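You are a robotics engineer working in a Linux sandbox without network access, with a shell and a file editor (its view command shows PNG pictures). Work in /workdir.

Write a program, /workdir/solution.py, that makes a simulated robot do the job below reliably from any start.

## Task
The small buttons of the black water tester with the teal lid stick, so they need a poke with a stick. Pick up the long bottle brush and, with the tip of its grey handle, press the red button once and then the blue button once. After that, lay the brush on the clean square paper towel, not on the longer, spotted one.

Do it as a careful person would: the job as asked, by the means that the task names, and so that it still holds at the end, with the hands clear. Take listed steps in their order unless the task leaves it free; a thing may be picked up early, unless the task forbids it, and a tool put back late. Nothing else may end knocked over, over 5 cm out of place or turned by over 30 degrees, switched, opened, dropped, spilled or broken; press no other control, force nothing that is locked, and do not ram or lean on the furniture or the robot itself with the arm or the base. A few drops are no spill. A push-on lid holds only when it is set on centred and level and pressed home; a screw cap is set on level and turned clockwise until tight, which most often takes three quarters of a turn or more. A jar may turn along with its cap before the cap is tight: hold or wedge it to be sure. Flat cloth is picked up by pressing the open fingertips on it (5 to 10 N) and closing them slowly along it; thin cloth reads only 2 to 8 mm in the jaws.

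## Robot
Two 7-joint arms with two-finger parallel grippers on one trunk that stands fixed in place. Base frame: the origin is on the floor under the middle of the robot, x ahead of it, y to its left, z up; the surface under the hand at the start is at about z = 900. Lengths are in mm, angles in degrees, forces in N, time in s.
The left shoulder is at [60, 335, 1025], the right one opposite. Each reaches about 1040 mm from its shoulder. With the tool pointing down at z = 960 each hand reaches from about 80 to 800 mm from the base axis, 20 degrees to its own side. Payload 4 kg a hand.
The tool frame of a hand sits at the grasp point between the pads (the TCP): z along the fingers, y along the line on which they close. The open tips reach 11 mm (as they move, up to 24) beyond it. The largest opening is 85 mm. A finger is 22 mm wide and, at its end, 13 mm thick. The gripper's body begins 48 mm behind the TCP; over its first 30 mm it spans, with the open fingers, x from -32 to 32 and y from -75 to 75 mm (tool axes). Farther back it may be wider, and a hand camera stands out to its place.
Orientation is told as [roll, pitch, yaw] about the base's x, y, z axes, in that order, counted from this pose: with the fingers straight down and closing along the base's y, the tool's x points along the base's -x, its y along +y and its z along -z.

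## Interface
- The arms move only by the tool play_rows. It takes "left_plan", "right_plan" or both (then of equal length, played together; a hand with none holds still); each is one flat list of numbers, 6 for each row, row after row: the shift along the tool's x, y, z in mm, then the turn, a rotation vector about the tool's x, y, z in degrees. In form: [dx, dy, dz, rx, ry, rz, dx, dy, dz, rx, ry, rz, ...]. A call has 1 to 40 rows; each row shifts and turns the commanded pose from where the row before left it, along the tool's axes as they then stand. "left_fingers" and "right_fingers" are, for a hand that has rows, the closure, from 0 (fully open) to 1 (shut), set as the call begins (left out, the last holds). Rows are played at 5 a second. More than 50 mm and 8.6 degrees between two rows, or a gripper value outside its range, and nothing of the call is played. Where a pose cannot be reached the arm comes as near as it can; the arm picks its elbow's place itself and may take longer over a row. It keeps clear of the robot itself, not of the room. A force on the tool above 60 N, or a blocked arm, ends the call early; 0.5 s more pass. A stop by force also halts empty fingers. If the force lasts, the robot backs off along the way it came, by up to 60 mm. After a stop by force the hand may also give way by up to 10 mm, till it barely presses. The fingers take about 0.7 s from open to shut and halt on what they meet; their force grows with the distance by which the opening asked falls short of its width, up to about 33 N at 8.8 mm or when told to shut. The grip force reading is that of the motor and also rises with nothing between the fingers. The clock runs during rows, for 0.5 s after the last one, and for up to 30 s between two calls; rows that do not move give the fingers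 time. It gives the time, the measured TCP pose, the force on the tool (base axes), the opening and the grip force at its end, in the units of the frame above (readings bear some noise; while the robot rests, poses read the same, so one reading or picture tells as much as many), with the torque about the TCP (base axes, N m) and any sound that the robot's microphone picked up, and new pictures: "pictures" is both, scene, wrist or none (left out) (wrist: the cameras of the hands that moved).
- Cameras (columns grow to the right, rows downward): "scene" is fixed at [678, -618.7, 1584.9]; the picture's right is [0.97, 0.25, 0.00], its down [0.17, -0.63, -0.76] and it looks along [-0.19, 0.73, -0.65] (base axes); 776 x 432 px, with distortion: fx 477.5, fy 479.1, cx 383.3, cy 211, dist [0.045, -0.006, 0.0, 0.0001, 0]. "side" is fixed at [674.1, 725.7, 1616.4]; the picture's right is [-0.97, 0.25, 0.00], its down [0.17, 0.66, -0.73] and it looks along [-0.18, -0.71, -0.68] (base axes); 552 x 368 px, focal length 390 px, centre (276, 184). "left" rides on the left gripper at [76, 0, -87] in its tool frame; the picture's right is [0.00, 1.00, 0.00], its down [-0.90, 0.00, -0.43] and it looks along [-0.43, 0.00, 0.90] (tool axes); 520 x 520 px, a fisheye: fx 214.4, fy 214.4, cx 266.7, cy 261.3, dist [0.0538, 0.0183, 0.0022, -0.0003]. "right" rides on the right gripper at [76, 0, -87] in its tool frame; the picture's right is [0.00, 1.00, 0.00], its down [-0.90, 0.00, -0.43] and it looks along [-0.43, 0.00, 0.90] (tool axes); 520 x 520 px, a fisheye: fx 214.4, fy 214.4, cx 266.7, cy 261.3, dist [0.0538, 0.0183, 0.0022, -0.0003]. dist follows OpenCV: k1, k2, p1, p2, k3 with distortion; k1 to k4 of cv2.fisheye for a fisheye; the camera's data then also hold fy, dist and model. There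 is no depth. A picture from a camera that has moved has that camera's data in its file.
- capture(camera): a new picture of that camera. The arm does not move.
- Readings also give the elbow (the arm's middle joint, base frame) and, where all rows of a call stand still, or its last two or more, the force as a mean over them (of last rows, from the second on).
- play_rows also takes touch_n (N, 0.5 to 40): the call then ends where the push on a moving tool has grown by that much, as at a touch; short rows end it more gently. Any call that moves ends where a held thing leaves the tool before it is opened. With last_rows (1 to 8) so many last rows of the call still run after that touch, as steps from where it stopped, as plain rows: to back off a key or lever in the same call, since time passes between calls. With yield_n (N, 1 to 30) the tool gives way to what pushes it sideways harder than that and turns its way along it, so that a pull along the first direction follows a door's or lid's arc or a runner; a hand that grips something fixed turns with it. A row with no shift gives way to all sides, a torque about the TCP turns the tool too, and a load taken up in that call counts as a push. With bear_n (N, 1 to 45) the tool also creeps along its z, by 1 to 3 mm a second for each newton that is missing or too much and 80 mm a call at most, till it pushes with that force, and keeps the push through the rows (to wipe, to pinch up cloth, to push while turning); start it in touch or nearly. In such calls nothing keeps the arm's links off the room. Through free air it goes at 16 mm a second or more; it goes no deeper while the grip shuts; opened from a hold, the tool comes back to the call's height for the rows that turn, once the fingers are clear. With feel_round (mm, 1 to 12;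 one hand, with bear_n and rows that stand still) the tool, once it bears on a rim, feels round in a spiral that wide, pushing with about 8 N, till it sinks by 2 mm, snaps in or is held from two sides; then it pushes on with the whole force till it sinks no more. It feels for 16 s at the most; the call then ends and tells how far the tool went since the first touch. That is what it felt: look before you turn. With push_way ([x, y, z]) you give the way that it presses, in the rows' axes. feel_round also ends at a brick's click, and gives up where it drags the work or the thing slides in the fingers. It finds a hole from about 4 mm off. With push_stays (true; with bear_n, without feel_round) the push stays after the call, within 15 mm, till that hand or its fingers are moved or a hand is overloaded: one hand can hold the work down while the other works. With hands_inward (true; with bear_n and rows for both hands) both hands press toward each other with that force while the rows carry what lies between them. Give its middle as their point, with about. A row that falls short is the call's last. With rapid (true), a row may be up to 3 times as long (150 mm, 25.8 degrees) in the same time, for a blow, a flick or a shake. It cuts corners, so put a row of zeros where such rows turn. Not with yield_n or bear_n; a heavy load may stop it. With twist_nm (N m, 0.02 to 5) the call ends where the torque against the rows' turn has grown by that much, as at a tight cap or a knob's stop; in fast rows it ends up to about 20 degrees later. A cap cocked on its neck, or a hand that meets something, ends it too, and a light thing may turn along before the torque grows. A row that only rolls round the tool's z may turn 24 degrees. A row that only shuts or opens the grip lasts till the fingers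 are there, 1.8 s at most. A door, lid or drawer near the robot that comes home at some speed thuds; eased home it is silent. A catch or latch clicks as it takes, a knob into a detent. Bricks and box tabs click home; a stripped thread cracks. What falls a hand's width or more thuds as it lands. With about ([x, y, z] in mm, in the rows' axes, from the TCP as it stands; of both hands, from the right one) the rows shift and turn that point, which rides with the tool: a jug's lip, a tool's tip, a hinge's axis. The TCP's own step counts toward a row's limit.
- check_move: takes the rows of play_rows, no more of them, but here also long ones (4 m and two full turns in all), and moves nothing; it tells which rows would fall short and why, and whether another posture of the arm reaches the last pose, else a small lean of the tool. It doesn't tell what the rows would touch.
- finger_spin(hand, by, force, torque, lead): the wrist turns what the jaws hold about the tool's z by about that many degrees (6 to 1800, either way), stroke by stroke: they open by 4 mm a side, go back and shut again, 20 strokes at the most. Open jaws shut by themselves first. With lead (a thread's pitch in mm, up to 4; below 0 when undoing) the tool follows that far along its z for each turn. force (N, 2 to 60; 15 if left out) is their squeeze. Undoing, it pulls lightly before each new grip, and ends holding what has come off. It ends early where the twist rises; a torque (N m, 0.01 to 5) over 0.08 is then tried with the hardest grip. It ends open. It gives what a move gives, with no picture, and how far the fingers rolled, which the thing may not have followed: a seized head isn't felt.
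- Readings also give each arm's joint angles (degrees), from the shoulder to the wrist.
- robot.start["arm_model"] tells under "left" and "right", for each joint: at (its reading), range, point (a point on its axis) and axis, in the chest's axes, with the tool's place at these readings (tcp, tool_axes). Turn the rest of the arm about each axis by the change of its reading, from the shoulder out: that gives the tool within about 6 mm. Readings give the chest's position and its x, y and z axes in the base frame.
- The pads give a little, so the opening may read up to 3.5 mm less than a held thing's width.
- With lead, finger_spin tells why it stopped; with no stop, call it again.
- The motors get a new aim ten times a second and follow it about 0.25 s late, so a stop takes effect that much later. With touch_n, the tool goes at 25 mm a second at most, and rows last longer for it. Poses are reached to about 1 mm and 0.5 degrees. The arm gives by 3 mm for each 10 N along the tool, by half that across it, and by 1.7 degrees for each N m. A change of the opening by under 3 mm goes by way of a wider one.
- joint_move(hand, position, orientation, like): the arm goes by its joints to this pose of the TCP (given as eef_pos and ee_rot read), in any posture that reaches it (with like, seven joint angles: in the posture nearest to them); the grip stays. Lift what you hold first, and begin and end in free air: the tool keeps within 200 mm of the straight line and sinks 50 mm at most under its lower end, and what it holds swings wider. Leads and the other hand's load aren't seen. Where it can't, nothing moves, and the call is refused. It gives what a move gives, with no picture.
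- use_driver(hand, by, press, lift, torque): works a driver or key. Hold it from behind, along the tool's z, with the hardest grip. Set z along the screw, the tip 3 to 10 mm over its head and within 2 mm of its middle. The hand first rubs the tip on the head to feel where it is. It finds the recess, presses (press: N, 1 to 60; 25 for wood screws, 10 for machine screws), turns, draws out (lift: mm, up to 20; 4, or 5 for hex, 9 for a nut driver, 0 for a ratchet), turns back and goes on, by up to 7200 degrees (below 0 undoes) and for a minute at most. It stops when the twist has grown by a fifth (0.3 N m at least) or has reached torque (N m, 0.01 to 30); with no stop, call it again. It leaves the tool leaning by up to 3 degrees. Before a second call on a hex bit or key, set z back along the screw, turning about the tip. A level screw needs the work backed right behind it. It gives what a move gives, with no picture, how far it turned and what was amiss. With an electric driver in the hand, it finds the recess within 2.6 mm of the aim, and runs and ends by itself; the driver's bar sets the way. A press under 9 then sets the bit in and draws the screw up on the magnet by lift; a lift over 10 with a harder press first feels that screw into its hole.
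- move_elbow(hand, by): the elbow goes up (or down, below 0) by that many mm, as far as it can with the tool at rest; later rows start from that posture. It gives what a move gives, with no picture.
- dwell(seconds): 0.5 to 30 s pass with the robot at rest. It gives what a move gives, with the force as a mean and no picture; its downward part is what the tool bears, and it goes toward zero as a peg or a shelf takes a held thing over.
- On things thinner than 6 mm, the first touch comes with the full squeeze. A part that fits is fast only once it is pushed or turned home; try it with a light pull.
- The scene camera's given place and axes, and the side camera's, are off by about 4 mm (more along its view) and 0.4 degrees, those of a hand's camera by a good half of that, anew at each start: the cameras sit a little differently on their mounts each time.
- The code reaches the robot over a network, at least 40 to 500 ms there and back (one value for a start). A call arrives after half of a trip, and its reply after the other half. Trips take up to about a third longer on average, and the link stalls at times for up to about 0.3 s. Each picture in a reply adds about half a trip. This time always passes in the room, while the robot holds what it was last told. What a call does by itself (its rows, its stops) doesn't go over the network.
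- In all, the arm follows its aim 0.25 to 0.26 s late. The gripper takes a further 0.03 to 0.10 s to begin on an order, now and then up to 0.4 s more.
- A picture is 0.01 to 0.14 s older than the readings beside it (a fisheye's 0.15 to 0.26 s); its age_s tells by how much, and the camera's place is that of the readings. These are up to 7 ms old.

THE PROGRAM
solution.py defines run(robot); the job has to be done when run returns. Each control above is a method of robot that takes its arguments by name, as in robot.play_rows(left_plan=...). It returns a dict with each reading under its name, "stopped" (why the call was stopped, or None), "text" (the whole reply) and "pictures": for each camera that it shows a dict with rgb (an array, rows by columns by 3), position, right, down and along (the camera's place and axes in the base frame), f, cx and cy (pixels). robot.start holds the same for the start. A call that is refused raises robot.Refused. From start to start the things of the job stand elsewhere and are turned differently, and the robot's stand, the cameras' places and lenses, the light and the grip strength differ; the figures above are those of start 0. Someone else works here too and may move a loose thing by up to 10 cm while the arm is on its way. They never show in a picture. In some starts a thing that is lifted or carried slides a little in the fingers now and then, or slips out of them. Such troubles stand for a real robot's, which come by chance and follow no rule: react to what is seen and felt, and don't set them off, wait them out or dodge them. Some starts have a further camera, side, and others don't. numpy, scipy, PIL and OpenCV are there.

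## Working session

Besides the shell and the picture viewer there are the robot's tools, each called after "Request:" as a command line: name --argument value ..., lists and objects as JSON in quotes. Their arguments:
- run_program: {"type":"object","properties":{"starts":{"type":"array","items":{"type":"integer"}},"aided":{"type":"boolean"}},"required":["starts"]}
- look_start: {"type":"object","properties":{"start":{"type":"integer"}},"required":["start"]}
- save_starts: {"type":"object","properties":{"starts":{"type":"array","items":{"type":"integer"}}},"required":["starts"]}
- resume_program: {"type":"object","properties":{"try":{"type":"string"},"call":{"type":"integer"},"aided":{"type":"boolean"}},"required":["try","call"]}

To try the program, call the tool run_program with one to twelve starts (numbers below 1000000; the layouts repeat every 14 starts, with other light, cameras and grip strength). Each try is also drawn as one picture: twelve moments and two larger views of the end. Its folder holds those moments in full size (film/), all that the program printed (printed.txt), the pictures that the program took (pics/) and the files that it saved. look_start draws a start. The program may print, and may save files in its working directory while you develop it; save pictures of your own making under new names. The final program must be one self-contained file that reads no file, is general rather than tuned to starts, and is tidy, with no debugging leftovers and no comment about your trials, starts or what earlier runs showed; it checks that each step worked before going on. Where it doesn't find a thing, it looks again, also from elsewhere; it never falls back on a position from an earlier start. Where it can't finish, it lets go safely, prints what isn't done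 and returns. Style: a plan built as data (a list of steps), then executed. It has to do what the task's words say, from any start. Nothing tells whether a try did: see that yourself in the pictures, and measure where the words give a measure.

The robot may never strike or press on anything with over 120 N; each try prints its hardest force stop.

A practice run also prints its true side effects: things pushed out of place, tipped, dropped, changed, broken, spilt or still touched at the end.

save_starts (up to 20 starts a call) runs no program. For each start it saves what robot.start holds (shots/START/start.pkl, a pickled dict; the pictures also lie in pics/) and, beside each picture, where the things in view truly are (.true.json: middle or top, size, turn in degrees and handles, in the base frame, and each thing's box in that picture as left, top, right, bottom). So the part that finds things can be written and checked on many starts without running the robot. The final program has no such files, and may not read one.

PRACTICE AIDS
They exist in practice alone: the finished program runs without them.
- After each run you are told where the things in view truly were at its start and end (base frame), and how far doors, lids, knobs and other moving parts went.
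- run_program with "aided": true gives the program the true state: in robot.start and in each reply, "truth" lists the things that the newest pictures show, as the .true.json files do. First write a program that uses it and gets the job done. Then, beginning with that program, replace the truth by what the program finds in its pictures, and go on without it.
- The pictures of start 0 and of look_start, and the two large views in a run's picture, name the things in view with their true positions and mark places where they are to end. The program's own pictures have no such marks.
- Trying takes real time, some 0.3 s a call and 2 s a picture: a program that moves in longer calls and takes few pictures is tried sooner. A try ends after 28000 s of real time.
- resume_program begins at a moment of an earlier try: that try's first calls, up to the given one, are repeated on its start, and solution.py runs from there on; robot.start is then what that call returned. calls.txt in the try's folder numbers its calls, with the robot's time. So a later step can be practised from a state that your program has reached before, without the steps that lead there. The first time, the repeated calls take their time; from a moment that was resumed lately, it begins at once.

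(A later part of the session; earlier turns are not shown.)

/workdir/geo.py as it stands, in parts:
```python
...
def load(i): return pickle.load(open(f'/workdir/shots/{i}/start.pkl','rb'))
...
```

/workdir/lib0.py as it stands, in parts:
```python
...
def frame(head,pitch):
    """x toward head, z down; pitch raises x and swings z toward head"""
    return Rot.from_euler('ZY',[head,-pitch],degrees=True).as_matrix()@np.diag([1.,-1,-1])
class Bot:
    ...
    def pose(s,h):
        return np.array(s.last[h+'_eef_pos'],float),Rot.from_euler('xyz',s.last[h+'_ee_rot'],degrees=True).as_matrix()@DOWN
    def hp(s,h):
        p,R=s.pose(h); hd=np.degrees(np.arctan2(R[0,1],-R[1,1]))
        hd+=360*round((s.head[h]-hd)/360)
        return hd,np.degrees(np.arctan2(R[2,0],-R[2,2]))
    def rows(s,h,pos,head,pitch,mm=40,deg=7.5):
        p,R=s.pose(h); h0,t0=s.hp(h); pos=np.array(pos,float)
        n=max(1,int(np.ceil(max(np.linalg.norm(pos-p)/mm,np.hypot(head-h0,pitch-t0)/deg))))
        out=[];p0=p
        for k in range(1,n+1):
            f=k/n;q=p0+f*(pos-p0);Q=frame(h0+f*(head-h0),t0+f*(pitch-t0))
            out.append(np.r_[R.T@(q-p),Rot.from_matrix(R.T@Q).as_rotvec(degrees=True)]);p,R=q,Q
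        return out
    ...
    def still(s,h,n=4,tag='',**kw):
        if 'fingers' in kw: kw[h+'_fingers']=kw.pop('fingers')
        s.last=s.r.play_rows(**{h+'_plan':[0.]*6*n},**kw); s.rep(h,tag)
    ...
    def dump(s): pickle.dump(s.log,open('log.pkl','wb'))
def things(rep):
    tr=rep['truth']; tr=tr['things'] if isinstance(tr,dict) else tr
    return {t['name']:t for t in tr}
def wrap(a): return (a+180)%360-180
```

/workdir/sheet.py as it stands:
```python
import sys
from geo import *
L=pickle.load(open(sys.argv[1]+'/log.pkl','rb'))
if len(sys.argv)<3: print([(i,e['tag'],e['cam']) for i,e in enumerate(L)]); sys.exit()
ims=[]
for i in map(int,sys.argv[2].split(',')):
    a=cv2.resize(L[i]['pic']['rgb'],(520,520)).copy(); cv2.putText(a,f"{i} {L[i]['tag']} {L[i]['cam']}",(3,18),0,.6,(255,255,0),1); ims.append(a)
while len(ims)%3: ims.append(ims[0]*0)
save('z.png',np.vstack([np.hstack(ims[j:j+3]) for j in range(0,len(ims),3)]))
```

View /workdir/z.png

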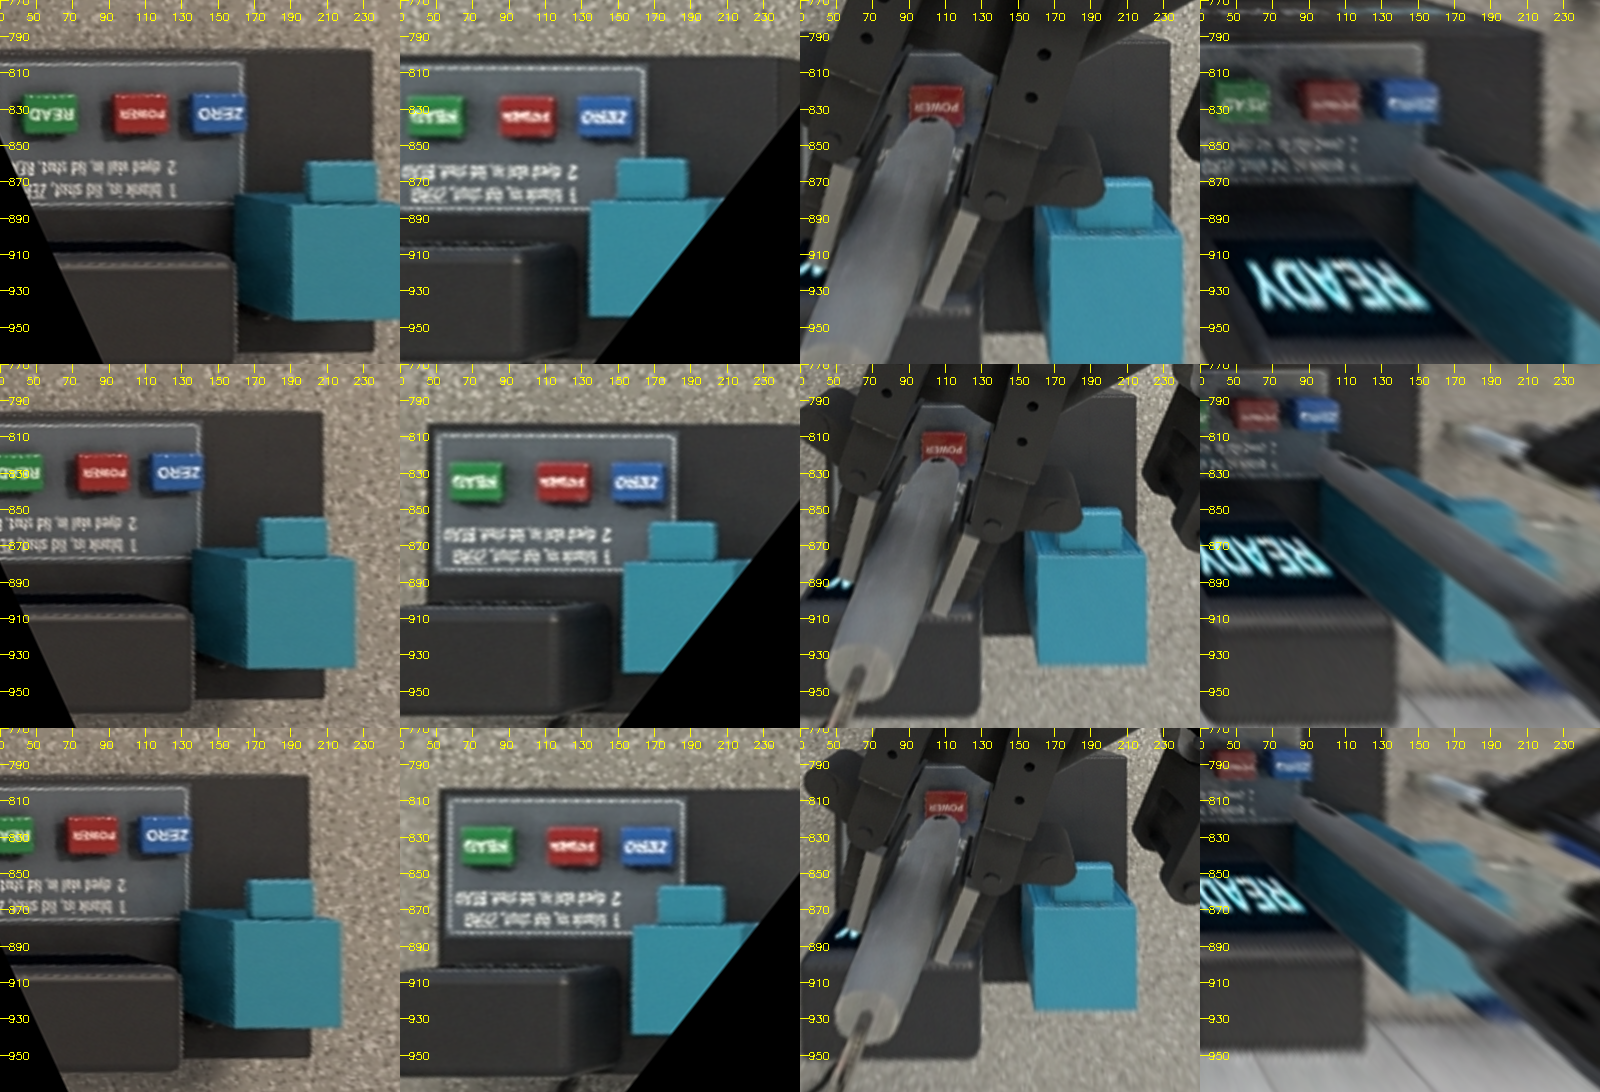

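```bash
cd /workdir; cat > e2.py <<'E'
SH={'left':np.array([60,335,1025.]),'right':np.array([60,-335,1025.])}
def U(h): a=np.radians(h); return np.array([np.cos(a),np.sin(a),0])
def run(robot):
    b=Bot(robot); b.T=things(robot.start)
    for c,p in robot.start['pictures'].items(): b.log.append(dict(tag='start',cam=c,pic=p,truth=robot.start['truth'],read={k:v for k,v in robot.start.items() if k not in('pictures','truth')}))
    def rep(h,tag,pos=None):
        L=b.last; err=0 if pos is None else np.linalg.norm(np.array(L[h+'_eef_pos'])-pos)
        print(f"[{L['clock']}] {tag} {h} err={err:.1f} hp={np.round(b.hp(h),1)} w={L[h+'_gripper_width']} q={np.round(L[h+'_joint angles']).astype(int)} {L.get('heard','')} {(L['stopped'] or '')[:110]}")
    b.rep=rep
    def snap(tag,cams):
        for c in cams:
            r=robot.capture(camera=c); tr=things(r); b.T.update(tr)
            b.log.append(dict(tag=tag,cam=c,pic=r['pictures'][c],truth=r['truth'],read={k:v for k,v in r.items() if k not in('pictures','truth')}))
            if 'bottle brush' in tr and c==cams[0]:
                t=tr['bottle brush']; p,R=b.pose('left'); h=np.array(t['handles'][0]); d=R.T@(np.array(t['centre'])-h)
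                print('    ',tag,'handle',h,t['yaw'],t['tilt'],'in tool',(R.T@(h-p)).round(1),'ang',np.degrees(np.arctan2(d[2],d[0])).round(1),'towel',b.T['spare paper towel']['centre'])
    b.snap=snap
    try: go(b,robot)
    finally: b.dump()
def grasp(b):
    t=b.T['bottle brush']; u=U(t['yaw']); h=np.array(t['handles'][0])+u*15+[0,0,1.3]
    for tilt in (8,16,24,30):
        z=frame(t['yaw'],-tilt)[:,2]; g=h-z*13.2/-z[2]
        w=g-z*309.5+[0,0,60]
        if np.linalg.norm(w-SH['left'])<695: break
    az=np.degrees(np.arctan2(w[1]-335,w[0]-60))+20
    return g,az+wrap(t['yaw']-az),tilt,z
def go(b,robot):
    fixed=[c for c in('scene','side') if c in robot.start['pictures']]
    b.go('right',[400,-220,1160],20,20,tag='survey'); b.go('left',[420,220,1150],0,20,tag='survey'); b.still('left',1)
    b.snap('survey',['left','right']+fixed)
    b.go('right',[330,-480,1200],45,30,tag='park'); b.snap('park',['right'])
    for k in range(4):
        g,hd,tilt,z=grasp(b)
        r=robot.check_move(left_plan=[float(x) for x in np.ravel(b.rows('left',g-z*130,hd,-tilt,100,25))]); 
        if k==0: print({k:v for k,v in r.items() if k!='truth'})
        b.go('left',g-z*130,hd,-tilt,tag='hover'); b.still('left',1); b.snap('hover',['left'])
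        if np.linalg.norm(grasp(b)[0]-g)>6: continue
        b.go('left',g-z*65,tag='low',mm=20,fingers=.3); b.still('left',1); b.snap('low',['left'])
        if np.linalg.norm(grasp(b)[0]-g)>6: b.go('left',g-z*130,tag='back'); continue
        b.go('left',g,hd,-tilt,mm=15,touch_n=6,tag='down'); b.snap('down',['left'])
        if np.linalg.norm(grasp(b)[0]-g)>6: b.go('left',g-z*130,tag='back'); continue
        break
    b.still('left',5,fingers=1,tag='close'); b.snap('closed',['left'])
    b.go('left',g+[0,0,60],mm=20,tag='lift'); b.snap('lift',['left'])
    b.go('left',g-z*140,mm=30,tag='lift2')
    red=np.array(b.T['power button']['handles'][0]); blue=np.array(b.T['zero button']['handles'][0])
    pit=90-tilt-4.8; H=-15
    def lost():
        if b.last['left_gripper_width']<12 or 'left' in (b.last['stopped'] or '').split('hand')[-1]:
            b.still('left',5); b.snap('lost',fixed+['left','right']); return True
    if lost(): return
    b.go('left',[520,130,1070],H,0,tag='turn'); b.snap('turn',['left'])
    if lost(): return
    R=frame(H,pit); tip=R.T@np.array([0,0,-67.])+[0,0,13.2/np.cos(np.radians(tilt))]
    b.go('left',red+[-130,20,60]-R@tip,H,pit,tag='stage')
    if lost(): return
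    b.go('right',red+[-70,-135,55],62,75,tag='watch'); b.still('right',1); b.snap('stage',['right','left'])
    for B in(red,blue):
        b.go('left',B+[0,0,35]-R@tip,H,pit,mm=25,tag='over'); b.still('left',1); b.snap('over',['right','left'])
        if lost(): return
        b.go('left',B+[0,0,12]-R@tip,H,pit,mm=10,tag='near'); b.snap('near',['right'])
        b.go('left',B+[0,0,-12]-R@tip,H,pit,mm=1.5,touch_n=4,tag='touch'); print('   F',b.last['left_force'],'tipz',(b.pose('left')[0]+R@tip)[2].round(1)); b.snap('touch',['right'])
        b.go('left',B+[0,0,38]-R@tip,H,pit,mm=15,tag='off'); b.snap('off',['right'])
    b.go('left',red+[-130,40,60]-R@tip,H,pit,tag='away')
    if lost(): return
    b.go('right',[330,-350,1200],45,30,tag='park')
    tw=np.array(b.T['spare paper towel']['centre'])
    b.go('left',[tw[0],tw[1]-40,1100],-48,0,tag='towel');b.still('left',1); b.snap('towel',['left','right']+fixed)
    if lost(): return
    tw=np.array(b.T['spare paper towel']['centre'])
    hd=-48;u=U(hd); z=frame(hd,-tilt)[:,2]
    g=tw-u*(165-67)+[0,0,14.3]-z*13.2/-z[2]
    b.go('left',g+[0,0,60],hd,-tilt,tag='overtowel'); b.snap('overtowel',['left','right'])
    if lost(): return
    b.go('left',g+[0,0,15],tag='lower')
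    b.go('left',g+[0,0,-4],mm=2,touch_n=3,tag='set'); b.snap('set',['left'])
    b.still('left',5,fingers=.45,tag='open')
    b.go('left',g+[0,0,190],hd,0,tag='up'); b.still('left',1); b.snap('end',['left']+fixed)
E
cat lib0.py e2.py > solution.py
```

```text
(no output)
```

Request:
run_program --starts '[0,1,2,3,4,5]' --aided true

```text
start 0: the program ran to its end; ended at 95 s after 78 calls; force stops 0; side effects: none; picture: runs/003_start0/film.png
truly, at the start (base frame, mm): bottle brush middle [493.0, -115.0, 932.0], turned 119.0 degrees; power button middle [830.0, 105.0, 966.0], slid to -0.0 (shut 0.0, open 3.0); zero button middle [830.0, 148.0, 966.0], slid to -0.0 (shut 0.0, open 3.0); spare paper towel middle [500.0, 400.0, 900.0]; chlorine comparator middle [678.0, 504.0, 947.0], turned -96.0 degrees
truly, at the end (base frame, mm): bottle brush middle [497.0, 400.0, 933.0], turned -48.0 degrees; power button middle [830.0, 105.0, 966.0], slid to -0.0 (shut 0.0, open 3.0); zero button middle [830.0, 148.0, 966.0], slid to -0.0 (shut 0.0, open 3.0); spare paper towel middle [500.0, 400.0, 900.0]; chlorine comparator middle [678.0, 504.0, 947.0], turned -96.0 degrees; yellow dropper cap middle [790.0, 460.0, 971.0], turned -82.0 degrees; red dropper cap middle [790.0, 530.0, 971.0], turned -79.0 degrees; yellow dropper cap middle [790.0, 390.0, 971.0], turned -85.0 degrees; dpd buffer dropper middle [790.0, 460.0, 940.0], turned -82.0 degrees; phenol red dropper middle [790.0, 530.0, 940.0], turned -79.0 degrees; dpd dye dropper middle [790.0, 390.0, 940.0], turned -85.0 degrees; acid titrant dropper middle [790.0, 650.0, 941.0], turned -85.0 degrees
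truly, parts that move: power button slides from 0 (shut) to 3 (open) mm: -0 at the start, -0 to 2.5 on the way, -0 at the end; zero button slides from 0 (shut) to 3 (open) mm: -0 at the start, -0 to 2.5 on the way, -0 at the end; top right test bench drawer slides from 0 (shut) to 655 (open) mm: 0 at the start, 0 to 0 on the way, 0 at the end; read button slides from 0 (shut) to 3 (open) mm: -0 at the start, -0 to -0 on the way, -0 at the end; second right test bench drawer slides from 0 (shut) to 655 (open) mm: 0 at the start, 0 to 0 on the way, 0 at the end; photometer lid turns from 0 (shut) to 88 (open) degrees: -0 at the start, -0 to -0 on the way, -0 at the end; left test bench cupboard door turns from 0 (shut) to 94 (open) degrees: 0 at the start, 0 to 0 on the way, 0 at the end
8 -37]  
     off handle [ 831.  105. 1058.] -9.0 85 in tool [-11.2  -0.2  24.7] ang -39.7 towel [500.0, 400.0, 900.0]
[63.7] over left err=0.9 hp=[-15.2  55. ] w=23.8 q=[ -2  36 -25  77  42  17 -31]  
[64.6]  left err=0.0 hp=[-15.2  55. ] w=23.8 q=[ -2  36 -25  77  42  17 -31]  
     over handle [ 832.  148. 1056.] -15.0 85 in tool [-12.1  -0.4  25.3] ang -40.2 towel [500.0, 400.0, 900.0]
[66.6] near left err=1.2 hp=[-15.2  55.3] w=23.8 q=[  0  37 -20  80  43  12 -34]  
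     near handle [ 831.  148. 1033.] -10.0 85 in tool [-12.7  -0.8  25.2] ang -39.5 towel [500.0, 400.0, 900.0]
[70.6] touch left err=9.8 hp=[-14.6  55.3] w=23.8 q=[  4  37 -15  82  44   9 -36] click stopped in row 14 (left hand): the force on the tool changed by as much as was asked; the commanded pose now l
   F [-0.2, -1.1, 1.5] tipz 966.8
     touch handle [ 831.  148. 1018.] -14.0 85 in tool [-12.4  -0.6  25.2] ang -39.9 towel [500.0, 400.0, 900.0]
[72.2] off left err=1.0 hp=[-15.1  55.3] w=23.8 q=[ -2  36 -24  78  41  16 -30]  
     off handle [ 830.  148. 1057.] -10.0 85 in tool [-13.   -0.   24.9] ang -39.7 towel [500.0, 400.0, 900.0]
[74.1] away left err=0.4 hp=[-15.1  55. ] w=23.8 q=[  5  18 -16 100  41  10 -39]  
[77.8] park right err=2.1 hp=[44.8 30.2] w=85.0 q=[ 43 -30  40  99  -1  81  42]  
[80.7] towel left err=0.7 hp=[-47.8   0.3] w=23.8 q=[-39  26 -57  74  22  90  32]  
[81.6]  left err=0.0 hp=[-47.7   0.2] w=23.8 q=[-39  27 -57  74  22  90  32]  
     towel handle [ 492.  370. 1075.] -47.0 30 in tool [-12.3  -0.6  25.1] ang -39.7 towel [500.0, 400.0, 900.0]
[84.5] overtowel left err=0.8 hp=[-48.4 -30.5] w=23.8 q=[-30  36 -46  86  41  96  26]  
     overtowel handle [424. 484. 972.] -48.0 1 in tool [-11.5   0.2  25.7] ang -40.1 towel [500.0, 400.0, 900.0]
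[86.1] lower left err=1.1 hp=[-48.4 -30.3] w=23.8 q=[-29  40 -45  91  43  90  22]  
[88.9] set left err=4.7 hp=[-48.4 -30.3] w=23.8 q=[-29  41 -44  92  44  89  21]  stopped in row 10 (left hand): the force on the tool changed by as much as was asked; the commanded pose now l
     set handle [424. 485. 913.] -48.0 1 in tool [-12.7   0.1  25. ] ang -40.4 towel [500.0, 400.0, 900.0]
[91.1] open left err=0.0 hp=[-48.4 -30.3] w=46.7 q=[-29  41 -44  92  44  89  21]  
[93.0] up left err=0.9 hp=[-48.   0.] w=46.7 q=[-60  21 -59  78  18  91  50]  
[93.9]  left err=0.0 hp=[-48.   -0.1] w=46.7 q=[-60  21 -59  78  18  91  50]  
     end handle [424. 485. 913.] -48.0 0 in tool [-23.8  -0.  204.7] ang -10.2 towel [500.0, 400.0, 900.0]

start 1: the program ran to its end; ended at 90 s after 70 calls; force stops 0; side effects: none; picture: runs/003_start1/film.png
truly, at the start (base frame, mm): bottle brush middle [490.0, 163.0, 932.0], turned 175.0 degrees; power button middle [830.0, 105.0, 966.0], slid to -0.0 (shut 0.0, open 3.0); zero button middle [830.0, 148.0, 966.0], slid to -0.0 (shut 0.0, open 3.0); spare paper towel middle [500.0, 400.0, 900.0]; pool thermometer middle [793.0, -100.0, 907.0], turned -70.0 degrees; read button middle [830.0, 55.0, 966.0], slid to -0.0 (shut 0.0, open 3.0); chlorine tablet middle [745.0, -230.0, 911.0], turned -90.0 degrees; tablet tub middle [773.0, -230.0, 930.0], turned -90.0 degrees
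truly, at the end (base frame, mm): bottle brush middle [501.0, 402.0, 933.0], turned -47.0 degrees; power button middle [830.0, 105.0, 966.0], slid to -0.0 (shut 0.0, open 3.0); zero button middle [830.0, 148.0, 966.0], slid to -0.0 (shut 0.0, open 3.0); spare paper towel middle [500.0, 400.0, 900.0]; chlorine comparator middle [678.0, 504.0, 947.0], turned -96.0 degrees; yellow dropper cap middle [790.0, 460.0, 971.0], turned -82.0 degrees; red dropper cap middle [790.0, 530.0, 971.0], turned -79.0 degrees; yellow dropper cap middle [790.0, 390.0, 971.0], turned -85.0 degrees; dpd buffer dropper middle [790.0, 460.0, 940.0], turned -82.0 degrees; phenol red dropper middle [790.0, 530.0, 940.0], turned -79.0 degrees; dpd dye dropper middle [790.0, 390.0, 940.0], turned -85.0 degrees; acid titrant dropper middle [790.0, 650.0, 941.0], turned -85.0 degrees
truly, parts that move: power button slides from 0 (shut) to 3 (open) mm: -0 at the start, -0 to 2.8 on the way, -0 at the end; zero button slides from 0 (shut) to 3 (open) mm: -0 at the start, -0 to 2.8 on the way, -0 at the end; read button slides from 0 (shut) to 3 (open) mm: -0 at the start, -0 to -0 on the way, -0 at the end; photometer lid turns from 0 (shut) to 88 (open) degrees: -0 at the start, -0 to -0 on the way, -0 at the end; top right test bench drawer slides from 0 (shut) to 655 (open) mm: 0 at the start, 0 to 0 on the way, 0 at the end; left test bench cupboard door turns from 0 (shut) to 94 (open) degrees: 0 at the start, 0 to 0 on the way, 0 at the end
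e [ 827.  106. 1058.] -7.0 82 in tool [-15.   -0.2  14.9] ang -15.4 towel [500.0, 400.0, 900.0]
[58.1] over left err=2.5 hp=[-15.1  77.3] w=24.0 q=[ 24  38  19  98  15 -33 -22]  
[58.9]  left err=0.0 hp=[-14.9  77.3] w=24.0 q=[ 24  38  19  98  14 -33 -22]  
     over handle [ 830.  147. 1056.] -6.0 83 in tool [-15.5  -0.1  15.5] ang -15.5 towel [500.0, 400.0, 900.0]
[60.7] near left err=1.2 hp=[-14.9  77.3] w=24.0 q=[ 24  40  19  99  13 -37 -21]  
     near handle [ 829.  150. 1033.] -6.0 83 in tool [-15.   -0.5  15.1] ang -15.5 towel [500.0, 400.0, 900.0]
[64.4] touch left err=9.3 hp=[-14.9  77.4] w=24.0 q=[ 24  41  19 100  12 -39 -21] click stopped in row 15 (left hand): the force on the tool changed by as much as was asked; the commanded pose now l
   F [0.7, 0.6, 1.4] tipz 966.2
     touch handle [ 828.  149. 1018.] -5.0 83 in tool [-15.2  -0.3  15.3] ang -15.4 towel [500.0, 400.0, 900.0]
[65.9] off left err=0.5 hp=[-15.   76.8] w=23.6 q=[ 24  37  18  98  15 -32 -22]  
     off handle [ 829.  148. 1059.] -3.0 82 in tool [-14.6   0.1  15.4] ang -15.6 towel [500.0, 400.0, 900.0]
[67.5] away left err=1.1 hp=[-15.4  76.9] w=23.6 q=[ 33  22  21 120   6 -39 -12]  
[71.2] park right err=0.8 hp=[44.7 30.1] w=85.1 q=[ 44 -30  40  99   0  81  41]  
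[76.1] towel left err=3.6 hp=[-47.7  -0.1] w=24.3 q=[   7   17   15   77  176  -86 -124]  
[77.0]  left err=0.0 hp=[-47.8  -0. ] w=24.3 q=[   7   17   15   77  176  -86 -124]  
     towel handle [ 489.  370. 1081.] -47.0 7 in tool [-14.4   0.1  15.3] ang -15.3 towel [500.0, 400.0, 900.0]
[80.1] overtowel left err=1.6 hp=[-48.1  -7.8] w=24.3 q=[  12   20   37   97  175  -69 -106]  
     overtowel handle [425. 484. 976.] -47.0 5 in tool [-15.2  -0.   15.1] ang -14.8 towel [500.0, 400.0, 900.0]
[81.6] lower left err=1.2 hp=[-48.1  -7.8] w=24.3 q=[  15   24   42  102  170  -62 -102]  
[84.4] set left err=3.6 hp=[-48.1  -7.6] w=23.6 q=[ 18  28  48 104 165 -60 -97]  stopped in row 10 (left hand): the force on the tool changed by as much as was asked; the commanded pose now l
     set handle [426. 486. 913.] -47.0 5 in tool [-15.2  -0.4  15.5] ang -17.7 towel [500.0, 400.0, 900.0]
[86.4] open left err=0.0 hp=[-48.1  -7.7] w=47.3 q=[ 18  28  48 104 165 -60 -97]  
[88.2] up left err=1.5 hp=[-47.8   0. ] w=47.3 q=[ 18  15  53  81 168 -90 -99]  
[89.0]  left err=0.0 hp=[-47.8  -0.1] w=47.3 q=[ 18  15  53  81 168 -90 -99]  
     end handle [426. 486. 913.] -47.0 0 in tool [-17.8  -3.6 203.3] ang -10.2 towel [500.0, 400.0, 900.0]

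start 2: the program ran to its end; ended at 81 s after 70 calls; force stops 0; side effects: none; picture: runs/003_start2/film.png
truly, at the start (base frame, mm): bottle brush middle [568.0, -117.0, 932.0], turned 83.0 degrees; power button middle [880.0, 55.0, 966.0], slid to -0.0 (shut 0.0, open 3.0); zero button middle [880.0, 98.0, 966.0], slid to -0.0 (shut 0.0, open 3.0); spare paper towel middle [550.0, 350.0, 900.0]; chlorine comparator middle [728.0, 454.0, 947.0], turned -96.0 degrees
truly, at the end (base frame, mm): bottle brush middle [549.0, 350.0, 933.0], turned -47.0 degrees; power button middle [880.0, 55.0, 966.0], slid to -0.0 (shut 0.0, open 3.0); zero button middle [880.0, 98.0, 966.0], slid to -0.0 (shut 0.0, open 3.0); spare paper towel middle [550.0, 350.0, 900.0]; chlorine comparator middle [728.0, 454.0, 947.0], turned -96.0 degrees; yellow dropper cap middle [840.0, 410.0, 971.0], turned -82.0 degrees; red dropper cap middle [840.0, 480.0, 971.0], turned -79.0 degrees; yellow dropper cap middle [840.0, 340.0, 971.0], turned -85.0 degrees; dpd buffer dropper middle [840.0, 410.0, 940.0], turned -82.0 degrees; phenol red dropper middle [840.0, 480.0, 940.0], turned -79.0 degrees; dpd dye dropper middle [840.0, 340.0, 940.0], turned -85.0 degrees; acid titrant dropper middle [840.0, 600.0, 941.0], turned -85.0 degrees
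truly, parts that move: power button slides from 0 (shut) to 3 (open) mm: -0 at the start, -0 to 2.6 on the way, -0 at the end; zero button slides from 0 (shut) to 3 (open) mm: -0 at the start, -0 to 2.6 on the way, -0 at the end; top right test bench drawer slides from 0 (shut) to 655 (open) mm: 0 at the start, 0 to 0 on the way, 0 at the end; read button slides from 0 (shut) to 3 (open) mm: -0 at the start, -0 to -0 on the way, -0 at the end; second right test bench drawer slides from 0 (shut) to 655 (open) mm: 0 at the start, 0 to 0 on the way, 0 at the end; photometer lid turns from 0 (shut) to 88 (open) degrees: -0 at the start, -0 to -0 on the way, -0 at the end; left test bench cupboard door turns from 0 (shut) to 94 (open) degrees: 0 at the start, 0 to 0 on the way, 0 at the end
6 -29]  
     off handle [ 881.   55. 1058.] -9.0 84 in tool [-12.   -0.2  24.6] ang -39.6 towel [550.0, 350.0, 900.0]
[53.0] over left err=1.4 hp=[-15.   55.3] w=24.2 q=[  7  44 -20  63  35  22 -25]  
[53.8]  left err=0.0 hp=[-15.1  55.3] w=24.2 q=[  7  44 -20  62  35  23 -25]  
     over handle [ 880.   99. 1057.] -12.0 85 in tool [-11.8  -0.2  23.7] ang -39.6 towel [550.0, 350.0, 900.0]
[55.4] near left err=1.2 hp=[-15.1  55.3] w=24.2 q=[  8  44 -17  65  36  19 -28]  
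     near handle [ 880.   97. 1032.] -12.0 85 in tool [-12.5   0.5  23.7] ang -39.1 towel [550.0, 350.0, 900.0]
[59.0] touch left err=8.6 hp=[-15.1  55.3] w=24.2 q=[  9  45 -15  66  36  16 -29] click stopped in row 15 (left hand): the force on the tool changed by as much as was asked; the commanded pose now l
   F [0.2, 0.3, 1.5] tipz 965.6
     touch handle [ 881.   97. 1018.] -11.0 85 in tool [-11.6  -0.1  24.2] ang -39.5 towel [550.0, 350.0, 900.0]
[60.4] off left err=0.6 hp=[-15.   55.2] w=24.2 q=[  7  44 -20  62  34  23 -25]  
     off handle [ 880.   98. 1059.] -11.0 85 in tool [-12.4  -0.1  24.3] ang -39.6 towel [550.0, 350.0, 900.0]
[62.0] away left err=1.8 hp=[-14.5  55.2] w=24.2 q=[ 16  25  -7  89  37  14 -38]  
[65.6] park right err=1.3 hp=[45.  30.2] w=85.4 q=[ 24 -23  36  99 -12  83  56]  
[68.2] towel left err=2.5 hp=[-48.3  -0.3] w=24.2 q=[-21  31 -44  63  21  94  30]  
[69.1]  left err=0.0 hp=[-48.3  -0.3] w=24.2 q=[-21  31 -44  63  21  94  30]  
     towel handle [ 543.  320. 1078.] -48.0 29 in tool [-11.5   0.3  23.8] ang -39.6 towel [550.0, 350.0, 900.0]
[71.3] overtowel left err=1.3 hp=[-47.9 -29.8] w=24.2 q=[-17  40 -36  76  37  99  26]  
     overtowel handle [475. 433. 972.] -48.0 0 in tool [-11.8   0.   23.2] ang -39.4 towel [550.0, 350.0, 900.0]
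[72.7] lower left err=0.8 hp=[-47.9 -29.7] w=24.2 q=[-16  42 -35  80  38  93  24]  
[75.3] set left err=4.5 hp=[-47.9 -29.6] w=24.2 q=[-16  43 -35  81  38  91  23]  stopped in row 10 (left hand): the force on the tool changed by as much as was asked; the commanded pose now l
     set handle [474. 434. 913.] -47.0 0 in tool [-12.1  -0.   24.1] ang -39.7 towel [550.0, 350.0, 900.0]
[77.3] open left err=0.0 hp=[-47.9 -29.9] w=46.7 q=[-16  44 -35  81  38  91  23]  
[79.6] up left err=1.7 hp=[-48.2   0.1] w=46.7 q=[-41  23 -47  72  16  92  45]  
[80.5]  left err=0.0 hp=[-48.2   0.1] w=46.7 q=[-41  23 -47  72  16  92  45]  
     end handle [474. 434. 913.] -47.0 0 in tool [-24.2   0.4 203.3] ang -10.0 towel [550.0, 350.0, 900.0]

start 3: the program ran to its end; ended at 39 s after 28 calls; force stops 0; side effects: none; picture: runs/003_start3/film.png
truly, at the start (base frame, mm): bottle brush middle [589.0, 140.0, 932.0], turned -159.0 degrees; power button middle [830.0, 55.0, 966.0], slid to -0.0 (shut 0.0, open 3.0); zero button middle [830.0, 98.0, 966.0], slid to -0.0 (shut 0.0, open 3.0); spare paper towel middle [500.0, 350.0, 900.0]; chlorine comparator middle [678.0, 454.0, 947.0], turned -96.0 degrees
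truly, at the end (base frame, mm): bottle brush middle [589.0, 140.0, 932.0], turned -159.0 degrees; power button middle [830.0, 55.0, 966.0], slid to -0.0 (shut 0.0, open 3.0); zero button middle [830.0, 98.0, 966.0], slid to -0.0 (shut 0.0, open 3.0); spare paper towel middle [500.0, 350.0, 900.0]; yellow dropper cap middle [790.0, 340.0, 971.0], turned -85.0 degrees; dpd dye dropper middle [790.0, 340.0, 940.0], turned -85.0 degrees; chlorine comparator middle [678.0, 454.0, 947.0], turned -96.0 degrees; yellow dropper cap middle [790.0, 410.0, 971.0], turned -82.0 degrees; read button middle [830.0, 5.0, 966.0], slid to -0.0 (shut 0.0, open 3.0); photometer lid middle [901.0, 140.0, 991.0], turned to -0.0 degrees (shut 0.0, open 88.0); dpd buffer dropper middle [790.0, 410.0, 940.0], turned -82.0 degrees; photometer middle [880.0, 80.0, 957.0], turned -90.0 degrees; blue dropper cap middle [900.0, 340.0, 971.0], turned -94.0 degrees; edta titrant dropper middle [900.0, 340.0, 940.0], turned -94.0 degrees; red dropper cap middle [790.0, 480.0, 971.0], turned -79.0 degrees; phenol red dropper middle [790.0, 480.0, 940.0], turned -79.0 degrees
truly, parts that move: power button slides from 0 (shut) to 3 (open) mm: -0 at the start, -0 to -0 on the way, -0 at the end; zero button slides from 0 (shut) to 3 (open) mm: -0 at the start, -0 to -0 on the way, -0 at the end; read button slides from 0 (shut) to 3 (open) mm: -0 at the start, -0 to -0 on the way, -0 at the end; photometer lid turns from 0 (shut) to 88 (open) degrees: -0 at the start, -0 to -0 on the way, -0 at the end
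[5.3] survey right err=0.3 hp=[19.7 20.1] w=85.1 q=[32 -9 13 97  2 72  0]  
[7.5] survey left err=76.7 hp=[-141.8    4.1] w=84.9 q=[-117  -37  -64   80  -36  117 -176]  
[8.6]  left err=0.0 hp=[-141.9    4.1] w=84.9 q=[-117  -37  -64   80  -36  117 -176]  
     survey handle [695. 177. 913.] -159.0 0 in tool [-212.3 -277.1  242.9] ang -6.1 towel [500.0, 350.0, 900.0]
[13.4] park right err=1.3 hp=[45.3 30.3] w=85.1 q=[ 47 -28  67  88  -2  90  66]  
     park handle [695. 177. 913.] -159.0 0 in tool [-212.2 -276.7  243.3] ang -6.1 towel [500.0, 350.0, 900.0]
{'stopped': None, 'text': 'left hand would fall short: row 3, 4 (row 3: joint 6, 7 at its end (1 is at the shoulder); short by 84.0 mm and 5.0 degrees; another posture of the arm reaches the last pose)', 'left hand would fall short': 'row 3, 4 (row 3: joint 6, 7 at its end (1 is at the shoulder); short by 84.0 mm and 5.0 degrees; another posture of the arm reaches the last pose)', 'pictures': {}}
[16.5] hover left err=161.3 hp=[-151.1   -2.4] w=84.9 q=[-131  -54  -68   68  -60  117 -175]  
[17.6]  left err=0.0 hp=[-151.1   -2.4] w=84.9 q=[-131  -54  -68   68  -60  117 -175]  
     hover handle [695. 177. 913.] -159.0 0 in tool [-124.4 -121.4  201.5] ang -12.1 towel [500.0, 350.0, 900.0]
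[19.6] low left err=178.7 hp=[-151.4   -2.6] w=59.1 q=[-132  -56  -69   68  -63  117 -176]  
[20.7]  left err=0.0 hp=[-151.4   -2.6] w=59.1 q=[-132  -56  -69   68  -63  117 -176]  
     low handle [695. 177. 913.] -159.0 0 in tool [-114.2 -110.5  188.7] ang -12.4 towel [500.0, 350.0, 900.0]
[27.7] down left err=93.6 hp=[-156.    -5.9] w=59.1 q=[-138  -74  -60   65  -87  118 -176]  
     down handle [695. 177. 913.] -159.0 0 in tool [-55.6 -43.7  89. ] ang -15.5 towel [500.0, 350.0, 900.0]
[30.9] close left err=0.0 hp=[-156.4   -6. ] w=0.0 q=[-138  -74  -60   66  -87  117 -175]  
     closed handle [695. 177. 913.] -159.0 0 in tool [-55.6 -43.   89.4] ang -15.6 towel [500.0, 350.0, 900.0]
[32.6] lift left err=63.2 hp=[-156.9   -6. ] w=0.0 q=[-138  -74  -60   65  -87  117 -175]  
     lift handle [695. 177. 913.] -159.0 0 in tool [-56.  -40.5  89.2] ang -15.6 towel [500.0, 350.0, 900.0]
[34.4] lift2 left err=83.2 hp=[-156.9   -6. ] w=0.0 q=[-138  -74  -60   65  -87  117 -175]  
[36.3]  left err=0.0 hp=[-156.9   -6. ] w=0.0 q=[-138  -74  -60   65  -87  117 -175]  
     lost handle [695. 177. 913.] -159.0 0 in tool [-55.1 -39.8  91.5] ang -15.6 towel [500.0, 350.0, 900.0]

start 4: the program ran to its end; ended at 42 s after 36 calls; force stops 0; side effects: none; picture: runs/003_start4/film.png
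truly, at the start (base frame, mm): bottle brush middle [485.0, -58.0, 932.0], turned 115.0 degrees; power button middle [780.0, 155.0, 966.0], slid to -0.0 (shut 0.0, open 3.0); zero button middle [780.0, 198.0, 966.0], slid to -0.0 (shut 0.0, open 3.0); spare paper towel middle [450.0, 450.0, 900.0]; chlorine tablet middle [697.0, -180.0, 911.0], turned -90.0 degrees; pool thermometer middle [745.0, -50.0, 907.0], turned -70.0 degrees; chlorine tablet middle [725.0, -152.0, 911.0], turned -90.0 degrees; tablet tub middle [725.0, -180.0, 930.0], turned -90.0 degrees; read button middle [780.0, 105.0, 966.0], slid to -0.0 (shut 0.0, open 3.0); chlorine tablet middle [725.0, -208.0, 911.0], turned -90.0 degrees; chlorine tablet middle [753.0, -180.0, 911.0], turned -90.0 degrees; chlorine comparator middle [628.0, 554.0, 947.0], turned -96.0 degrees; top right test bench drawer middle [651.0, -63.0, 769.0], slid to 0.0 (shut 0.0, open 655.0)
truly, at the end (base frame, mm): bottle brush middle [366.0, -124.0, 915.0], turned 129.0 degrees; power button middle [780.0, 155.0, 966.0], slid to -0.0 (shut 0.0, open 3.0); zero button middle [780.0, 198.0, 966.0], slid to -0.0 (shut 0.0, open 3.0); spare paper towel middle [450.0, 450.0, 900.0]; chlorine tablet middle [697.0, -180.0, 911.0], turned -90.0 degrees; tablet tub middle [725.0, -180.0, 930.0], turned -90.0 degrees; chlorine tablet middle [725.0, -152.0, 911.0], turned -90.0 degrees; chlorine tablet middle [725.0, -208.0, 911.0], turned -90.0 degrees; chlorine tablet middle [753.0, -180.0, 911.0], turned -90.0 degrees; pool thermometer middle [745.0, -50.0, 907.0], turned -70.0 degrees; spare sample bottle cap middle [865.0, -170.0, 1023.0], turned -84.0 degrees; spare sample bottle middle [865.0, -170.0, 964.0], turned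 -84.0 degrees; read button middle [780.0, 105.0, 966.0], slid to -0.0 (shut 0.0, open 3.0)
truly, parts that move: power button slides from 0 (shut) to 3 (open) mm: -0 at the start, -0 to -0 on the way, -0 at the end; zero button slides from 0 (shut) to 3 (open) mm: -0 at the start, -0 to -0 on the way, -0 at the end; read button slides from 0 (shut) to 3 (open) mm: -0 at the start, -0 to -0 on the way, -0 at the end; top right test bench drawer slides from 0 (shut) to 655 (open) mm: 0 at the start, 0 to 0 on the way, 0 at the end
.5 hp=[45.1 30.3] w=85.1 q=[ 42 -23  69  89  -7  91  72]  
     park handle [ 529. -161.  913.] 115.0 0 in tool [ 22.1 381.1 260.2] ang -136.7 towel [450.0, 450.0, 900.0]
{'stopped': None, 'text': 'every row is in reach', 'every row is in reach': '', 'pictures': {}}
[19.9] hover left err=0.9 hp=[115.4  -7.9] w=85.1 q=[  57   47   43   40  -35   94 -147]  
[20.8]  left err=0.0 hp=[115.3  -8. ] w=85.1 q=[  57   47   43   40  -35   94 -146]  
     hover handle [ 529. -161.  913.] 115.0 0 in tool [-14.4  -0.2 146. ] ang -17.6 towel [450.0, 450.0, 900.0]
[22.6] low left err=0.8 hp=[115.2  -8. ] w=59.0 q=[  60   49   42   49  -35   84 -144]  
[23.5]  left err=0.0 hp=[115.3  -8. ] w=59.0 q=[  60   49   42   49  -35   84 -144]  
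     low handle [ 461. -191.  913.] 116.0 0 in tool [-12.8 -74.1  82.4] ang -17.6 towel [450.0, 450.0, 900.0]
[24.9] back left err=1.2 hp=[115.2  -8. ] w=59.0 q=[  58   46   42   41  -34   93 -147]  
[26.4] hover left err=2.1 hp=[115.8  -8.1] w=59.0 q=[  68   43   45   50  -33   89 -151]  
[27.3]  left err=0.0 hp=[115.7  -8. ] w=59.0 q=[  68   43   45   50  -33   89 -151]  
     hover handle [ 461. -191.  913.] 116.0 0 in tool [-15.4  -1.4 147.7] ang -17.6 towel [450.0, 450.0, 900.0]
[29.2] low left err=1.0 hp=[115.7  -7.9] w=59.0 q=[  69   45   44   57  -34   80 -149]  
[30.1]  left err=0.0 hp=[115.7  -8. ] w=59.0 q=[  69   45   44   57  -33   80 -149]  
     low handle [ 461. -191.  913.] 116.0 0 in tool [-14.3   0.3  81.5] ang -17.6 towel [450.0, 450.0, 900.0]
[33.7] down left err=1.2 hp=[116.2  -8. ] w=59.0 q=[  70   49   42   63  -35   72 -148]  
     down handle [ 461. -191.  913.] 116.0 0 in tool [-15.7  -0.3  16.1] ang -17.6 towel [450.0, 450.0, 900.0]
[36.3] close left err=0.0 hp=[116.2  -8. ] w=24.0 q=[  70   49   42   63  -35   72 -147]  
     closed handle [ 461. -191.  913.] 117.0 0 in tool [-15.8  -0.2  16.1] ang -17.6 towel [450.0, 450.0, 900.0]
[38.3] lift left err=0.3 hp=[116.2  -7.9] w=24.0 q=[  68   46   43   55  -33   81 -150]  
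     lift handle [ 461. -192.  973.] 117.0 0 in tool [-15.6  -0.2  16.8] ang -18.0 towel [450.0, 450.0, 900.0]
[39.9] lift2 left err=0.5 hp=[116.2  -7.9] w=0.0 q=[  68   42   45   48  -32   91 -152]  
[40.8]  left err=0.0 hp=[116.2  -7.9] w=0.0 q=[  67   42   45   48  -32   91 -152]  stopped in row 1 (left hand): the held thing left the tool; the commanded pose is now the measured one
     lost handle [ 430. -218.  913.] 129.0 143 in tool [-25.6 -39.6 159.1] ang -8.9 towel [450.0, 450.0, 900.0]

start 5: the program ran to its end; ended at 25 s after 28 calls; force stops 0; side effects: none; picture: runs/003_start5/film.png
truly, at the start (base frame, mm): bottle brush middle [455.0, 165.0, 932.0], turned 28.0 degrees; power button middle [780.0, 155.0, 966.0], slid to -0.0 (shut 0.0, open 3.0); zero button middle [780.0, 198.0, 966.0], slid to -0.0 (shut 0.0, open 3.0); spare paper towel middle [450.0, 450.0, 900.0]; pool thermometer middle [680.0, -4.0, 907.0], turned -70.0 degrees; chlorine tablet middle [632.0, -134.0, 911.0], turned -90.0 degrees; chlorine tablet middle [660.0, -106.0, 911.0], turned -90.0 degrees; tablet tub middle [660.0, -134.0, 930.0], turned -90.0 degrees; chlorine comparator middle [628.0, 554.0, 947.0], turned -96.0 degrees; chlorine tablet middle [660.0, -162.0, 911.0], turned -90.0 degrees; chlorine tablet middle [688.0, -134.0, 911.0], turned -90.0 degrees; read button middle [780.0, 105.0, 966.0], slid to -0.0 (shut 0.0, open 3.0); spare sample bottle cap middle [800.0, -124.0, 1023.0], turned -84.0 degrees; yellow dropper cap middle [740.0, 440.0, 971.0], turned -85.0 degrees; yellow dropper cap middle [740.0, 510.0, 971.0], turned -82.0 degrees; spare sample bottle middle [800.0, -124.0, 964.0], turned -84.0 degrees
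truly, at the end (base frame, mm): bottle brush middle [455.0, 165.0, 932.0], turned 28.0 degrees; power button middle [780.0, 155.0, 966.0], slid to -0.0 (shut 0.0, open 3.0); zero button middle [780.0, 198.0, 966.0], slid to -0.0 (shut 0.0, open 3.0); spare paper towel middle [450.0, 450.0, 900.0]; chlorine comparator middle [628.0, 554.0, 947.0], turned -96.0 degrees; yellow dropper cap middle [740.0, 440.0, 971.0], turned -85.0 degrees; dpd dye dropper middle [740.0, 440.0, 940.0], turned -85.0 degrees; pool thermometer middle [680.0, -4.0, 907.0], turned -70.0 degrees; read button middle [780.0, 105.0, 966.0], slid to -0.0 (shut 0.0, open 3.0); yellow dropper cap middle [740.0, 510.0, 971.0], turned -82.0 degrees
truly, parts that move: power button slides from 0 (shut) to 3 (open) mm: -0 at the start, -0 to -0 on the way, -0 at the end; zero button slides from 0 (shut) to 3 (open) mm: -0 at the start, -0 to -0 on the way, -0 at the end; read button slides from 0 (shut) to 3 (open) mm: -0 at the start, -0 to -0 on the way, -0 at the end
[5.2] survey right err=0.4 hp=[20.  20.2] w=85.1 q=[33 -9 13 97  2 72  0]  
[8.1] survey left err=153.3 hp=[-129.     5.3] w=85.0 q=[  47   36  112   79  -35  117 -176]  
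[9.0]  left err=0.0 hp=[-129.     5.4] w=85.0 q=[  47   36  112   79  -35  117 -176]  
     survey handle [355. 115. 913.] 28.0 0 in tool [ 200.3 -127.9  273.4] ang -164.1 towel [450.0, 450.0, 900.0]
[11.9] park right err=1.4 hp=[45.3 29.9] w=85.1 q=[ 47 -29  66  88  -1  90  64]  
     park handle [355. 115. 913.] 28.0 0 in tool [ 200.4 -128.1  273.3] ang -164.1 towel [450.0, 450.0, 900.0]
{'stopped': None, 'text': 'left hand would fall short: row 1, 2, 3, 4, 5, 6, 7 (row 1: joint 6, 7 at its end (1 is at the shoulder); short by 36.0 mm and 22.0 degrees; another posture of the arm reaches the last pose)', 'left hand would fall short': 'row 1, 2, 3, 4, 5, 6, 7 (row 1: joint 6, 7 at its end (1 is at the shoulder); short by 36.0 mm and 22.0 degrees; another posture of the arm reaches the last pose)', 'pictures': {}}
[13.1] hover left err=262.7 hp=[-128.     5.4] w=85.0 q=[  46   37  113   80  -36  118 -176]  
[13.9]  left err=0.0 hp=[-128.     5.4] w=85.0 q=[  46   37  113   80  -36  118 -176]  
     hover handle [355. 115. 913.] 28.0 0 in tool [ 202.3 -124.   272.2] ang -164.0 towel [450.0, 450.0, 900.0]
[16.2] low left err=169.0 hp=[-128.     5.4] w=59.3 q=[  60   52  124   95  -44  118 -176]  
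[17.1]  left err=0.0 hp=[-128.     5.4] w=59.3 q=[  60   52  124   95  -44  118 -176]  
     low handle [355. 115. 913.] 28.0 0 in tool [121.7 -67.5 187.7] ang -164.0 towel [450.0, 450.0, 900.0]
[18.1] down left err=215.3 hp=[-128.     5.4] w=59.3 q=[  60   52  124   95  -44  117 -176]  
     down handle [355. 115. 913.] 28.0 0 in tool [121.9 -67.5 186.7] ang -164.0 towel [450.0, 450.0, 900.0]
[20.6] close left err=0.0 hp=[-128.     5.2] w=0.0 q=[  61   52  124   96  -44  117 -176]  
     closed handle [355. 115. 913.] 28.0 0 in tool [122.3 -66.3 186.7] ang -164.3 towel [450.0, 450.0, 900.0]
[21.6] lift left err=164.3 hp=[-128.1    4.8] w=0.0 q=[  62   53  124   97  -45  117 -176]  
     lift handle [355. 115. 913.] 28.0 0 in tool [116.7 -63.5 177.7] ang -164.6 towel [450.0, 450.0, 900.0]
[22.7] lift2 left err=124.7 hp=[-128.1    4.8] w=0.0 q=[  62   53  124   97  -45  117 -176]  
[24.3]  left err=0.0 hp=[-128.1    4.8] w=0.0 q=[  62   53  124   97  -45  117 -176]  
     lost handle [355. 115. 913.] 28.0 0 in tool [115.6 -62.7 176.6] ang -164.6 towel [450.0, 450.0, 900.0]
```

```bash
cd /workdir; python -c "
from geo import *
for i in range(20):
    s=load(i); print(i,s['left_joint angles'],s['right_joint angles'])
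"; python sheet.py runs/003_start4; python sheet.py runs/003_start4 4,5,8,9,10,15,16,17,18
```

```text
0 [4.1, 3.5, -10.3, 79.2, 0.6, 97.4, 165.8] [38.4, 10.9, 0.2, 71.1, 0.0, 98.0, 141.8]
1 [44.0, -9.9, 18.5, 77.2, 3.4, 112.1, 155.5] [35.7, 27.5, -2.5, 49.2, 1.2, 103.3, 142.4]
2 [-1.8, 11.5, -29.1, 79.9, 5.6, 90.0, 153.2] [16.9, 6.7, -20.2, 80.5, 2.3, 93.1, 143.1]
3 [-98.6, -21.3, -71.1, 82.9, -20.7, 103.3, -156.2] [43.4, 17.3, 0.4, 60.9, -0.1, 101.8, 136.9]
4 [84.8, -13.8, 62.1, 90.3, 12.3, 96.1, 157.9] [34.1, 27.4, -5.3, 48.7, 2.5, 103.9, 141.7]
5 [17.2, 4.1, 38.3, 79.4, -2.6, 97.3, -159.3] [41.0, 33.8, -0.9, 38.5, 0.5, 107.7, 138.3]
6 [103.0, -22.7, 66.1, 91.3, 20.9, 97.8, 144.3] [42.5, 16.6, -1.4, 71.4, 0.5, 91.9, 136.3]
7 [56.5, -4.4, 45.8, 79.5, 3.2, 103.5, 170.0] [19.5, 21.6, -19.6, 65.7, 7.1, 93.8, 142.6]
8 [4.0, 12.2, 24.5, 78.2, -5.0, 90.7, -160.1] [45.1, 23.3, 1.0, 39.2, -0.5, 117.5, 135.6]
9 [30.5, -2.9, 4.6, 76.9, 0.2, 106.0, 154.2] [38.5, 13.5, -2.3, 66.0, 0.5, 100.5, 139.3]
10 [-38.6, 6.8, -58.7, 80.4, 5.8, 96.0, 160.8] [40.1, 13.6, -1.0, 75.6, 0.2, 90.9, 138.9]
11 [61.0, -6.5, 31.3, 79.3, 3.5, 106.2, 151.1] [0.9, 17.3, -35.6, 74.0, 10.0, 91.8, 145.0]
12 [-2.3, 4.7, -18.9, 81.7, 1.5, 93.8, 163.6] [35.4, 9.2, -0.9, 66.9, 0.1, 103.9, 143.8]
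13 [-59.4, 12.8, -87.0, 80.8, 12.9, 98.3, 154.4] [20.8, 21.5, -17.6, 65.6, 6.4, 93.8, 143.2]
14 [125.2, -24.4, 95.8, 82.3, 24.3, 94.6, 153.2] [6.7, 17.3, -28.9, 72.9, 8.2, 91.8, 145.7]
15 [58.1, -6.6, 29.3, 75.0, 3.5, 110.8, 152.3] [41.9, 18.4, -0.1, 49.3, 0.0, 112.4, 137.9]
16 [32.3, 1.8, 2.2, 76.5, -0.1, 101.7, 149.8] [-21.8, 4.6, 16.2, 82.8, -1.3, 92.8, -142.1]
17 [-57.9, 17.7, -94.7, 74.1, 18.5, 106.6, 148.3] [41.0, 15.1, -1.5, 73.6, 0.4, 91.3, 137.5]
18 [-6.6, 3.1, -20.8, 88.3, 1.1, 88.8, 165.9] [45.0, 18.9, -0.4, 68.2, 0.1, 92.9, 134.6]
19 [-14.8, -0.2, -0.1, 81.8, 0.0, 98.4, -165.3] [46.4, 20.2, 0.0, 66.3, -0.1, 93.4, 133.7]
[(0, 'start', 'scene'), (1, 'start', 'right'), (2, 'start', 'left'), (3, 'start', 'side'), (4, 'survey', 'left'), (5, 'survey', 'right'), (6, 'survey', 'scene'), (7, 'survey', 'side'), (8, 'park', 'right'), (9, 'hover', 'left'), (10, 'low', 'left'), (11, 'hover', 'left'), (12, 'low', 'left'), (13, 'down', 'left'), (14, 'closed', 'left'), (15, 'lift', 'left'), (16, 'lost', 'scene'), (17, 'lost', 'side'), (18, 'lost', 'left'), (19, 'lost', 'right')]
```

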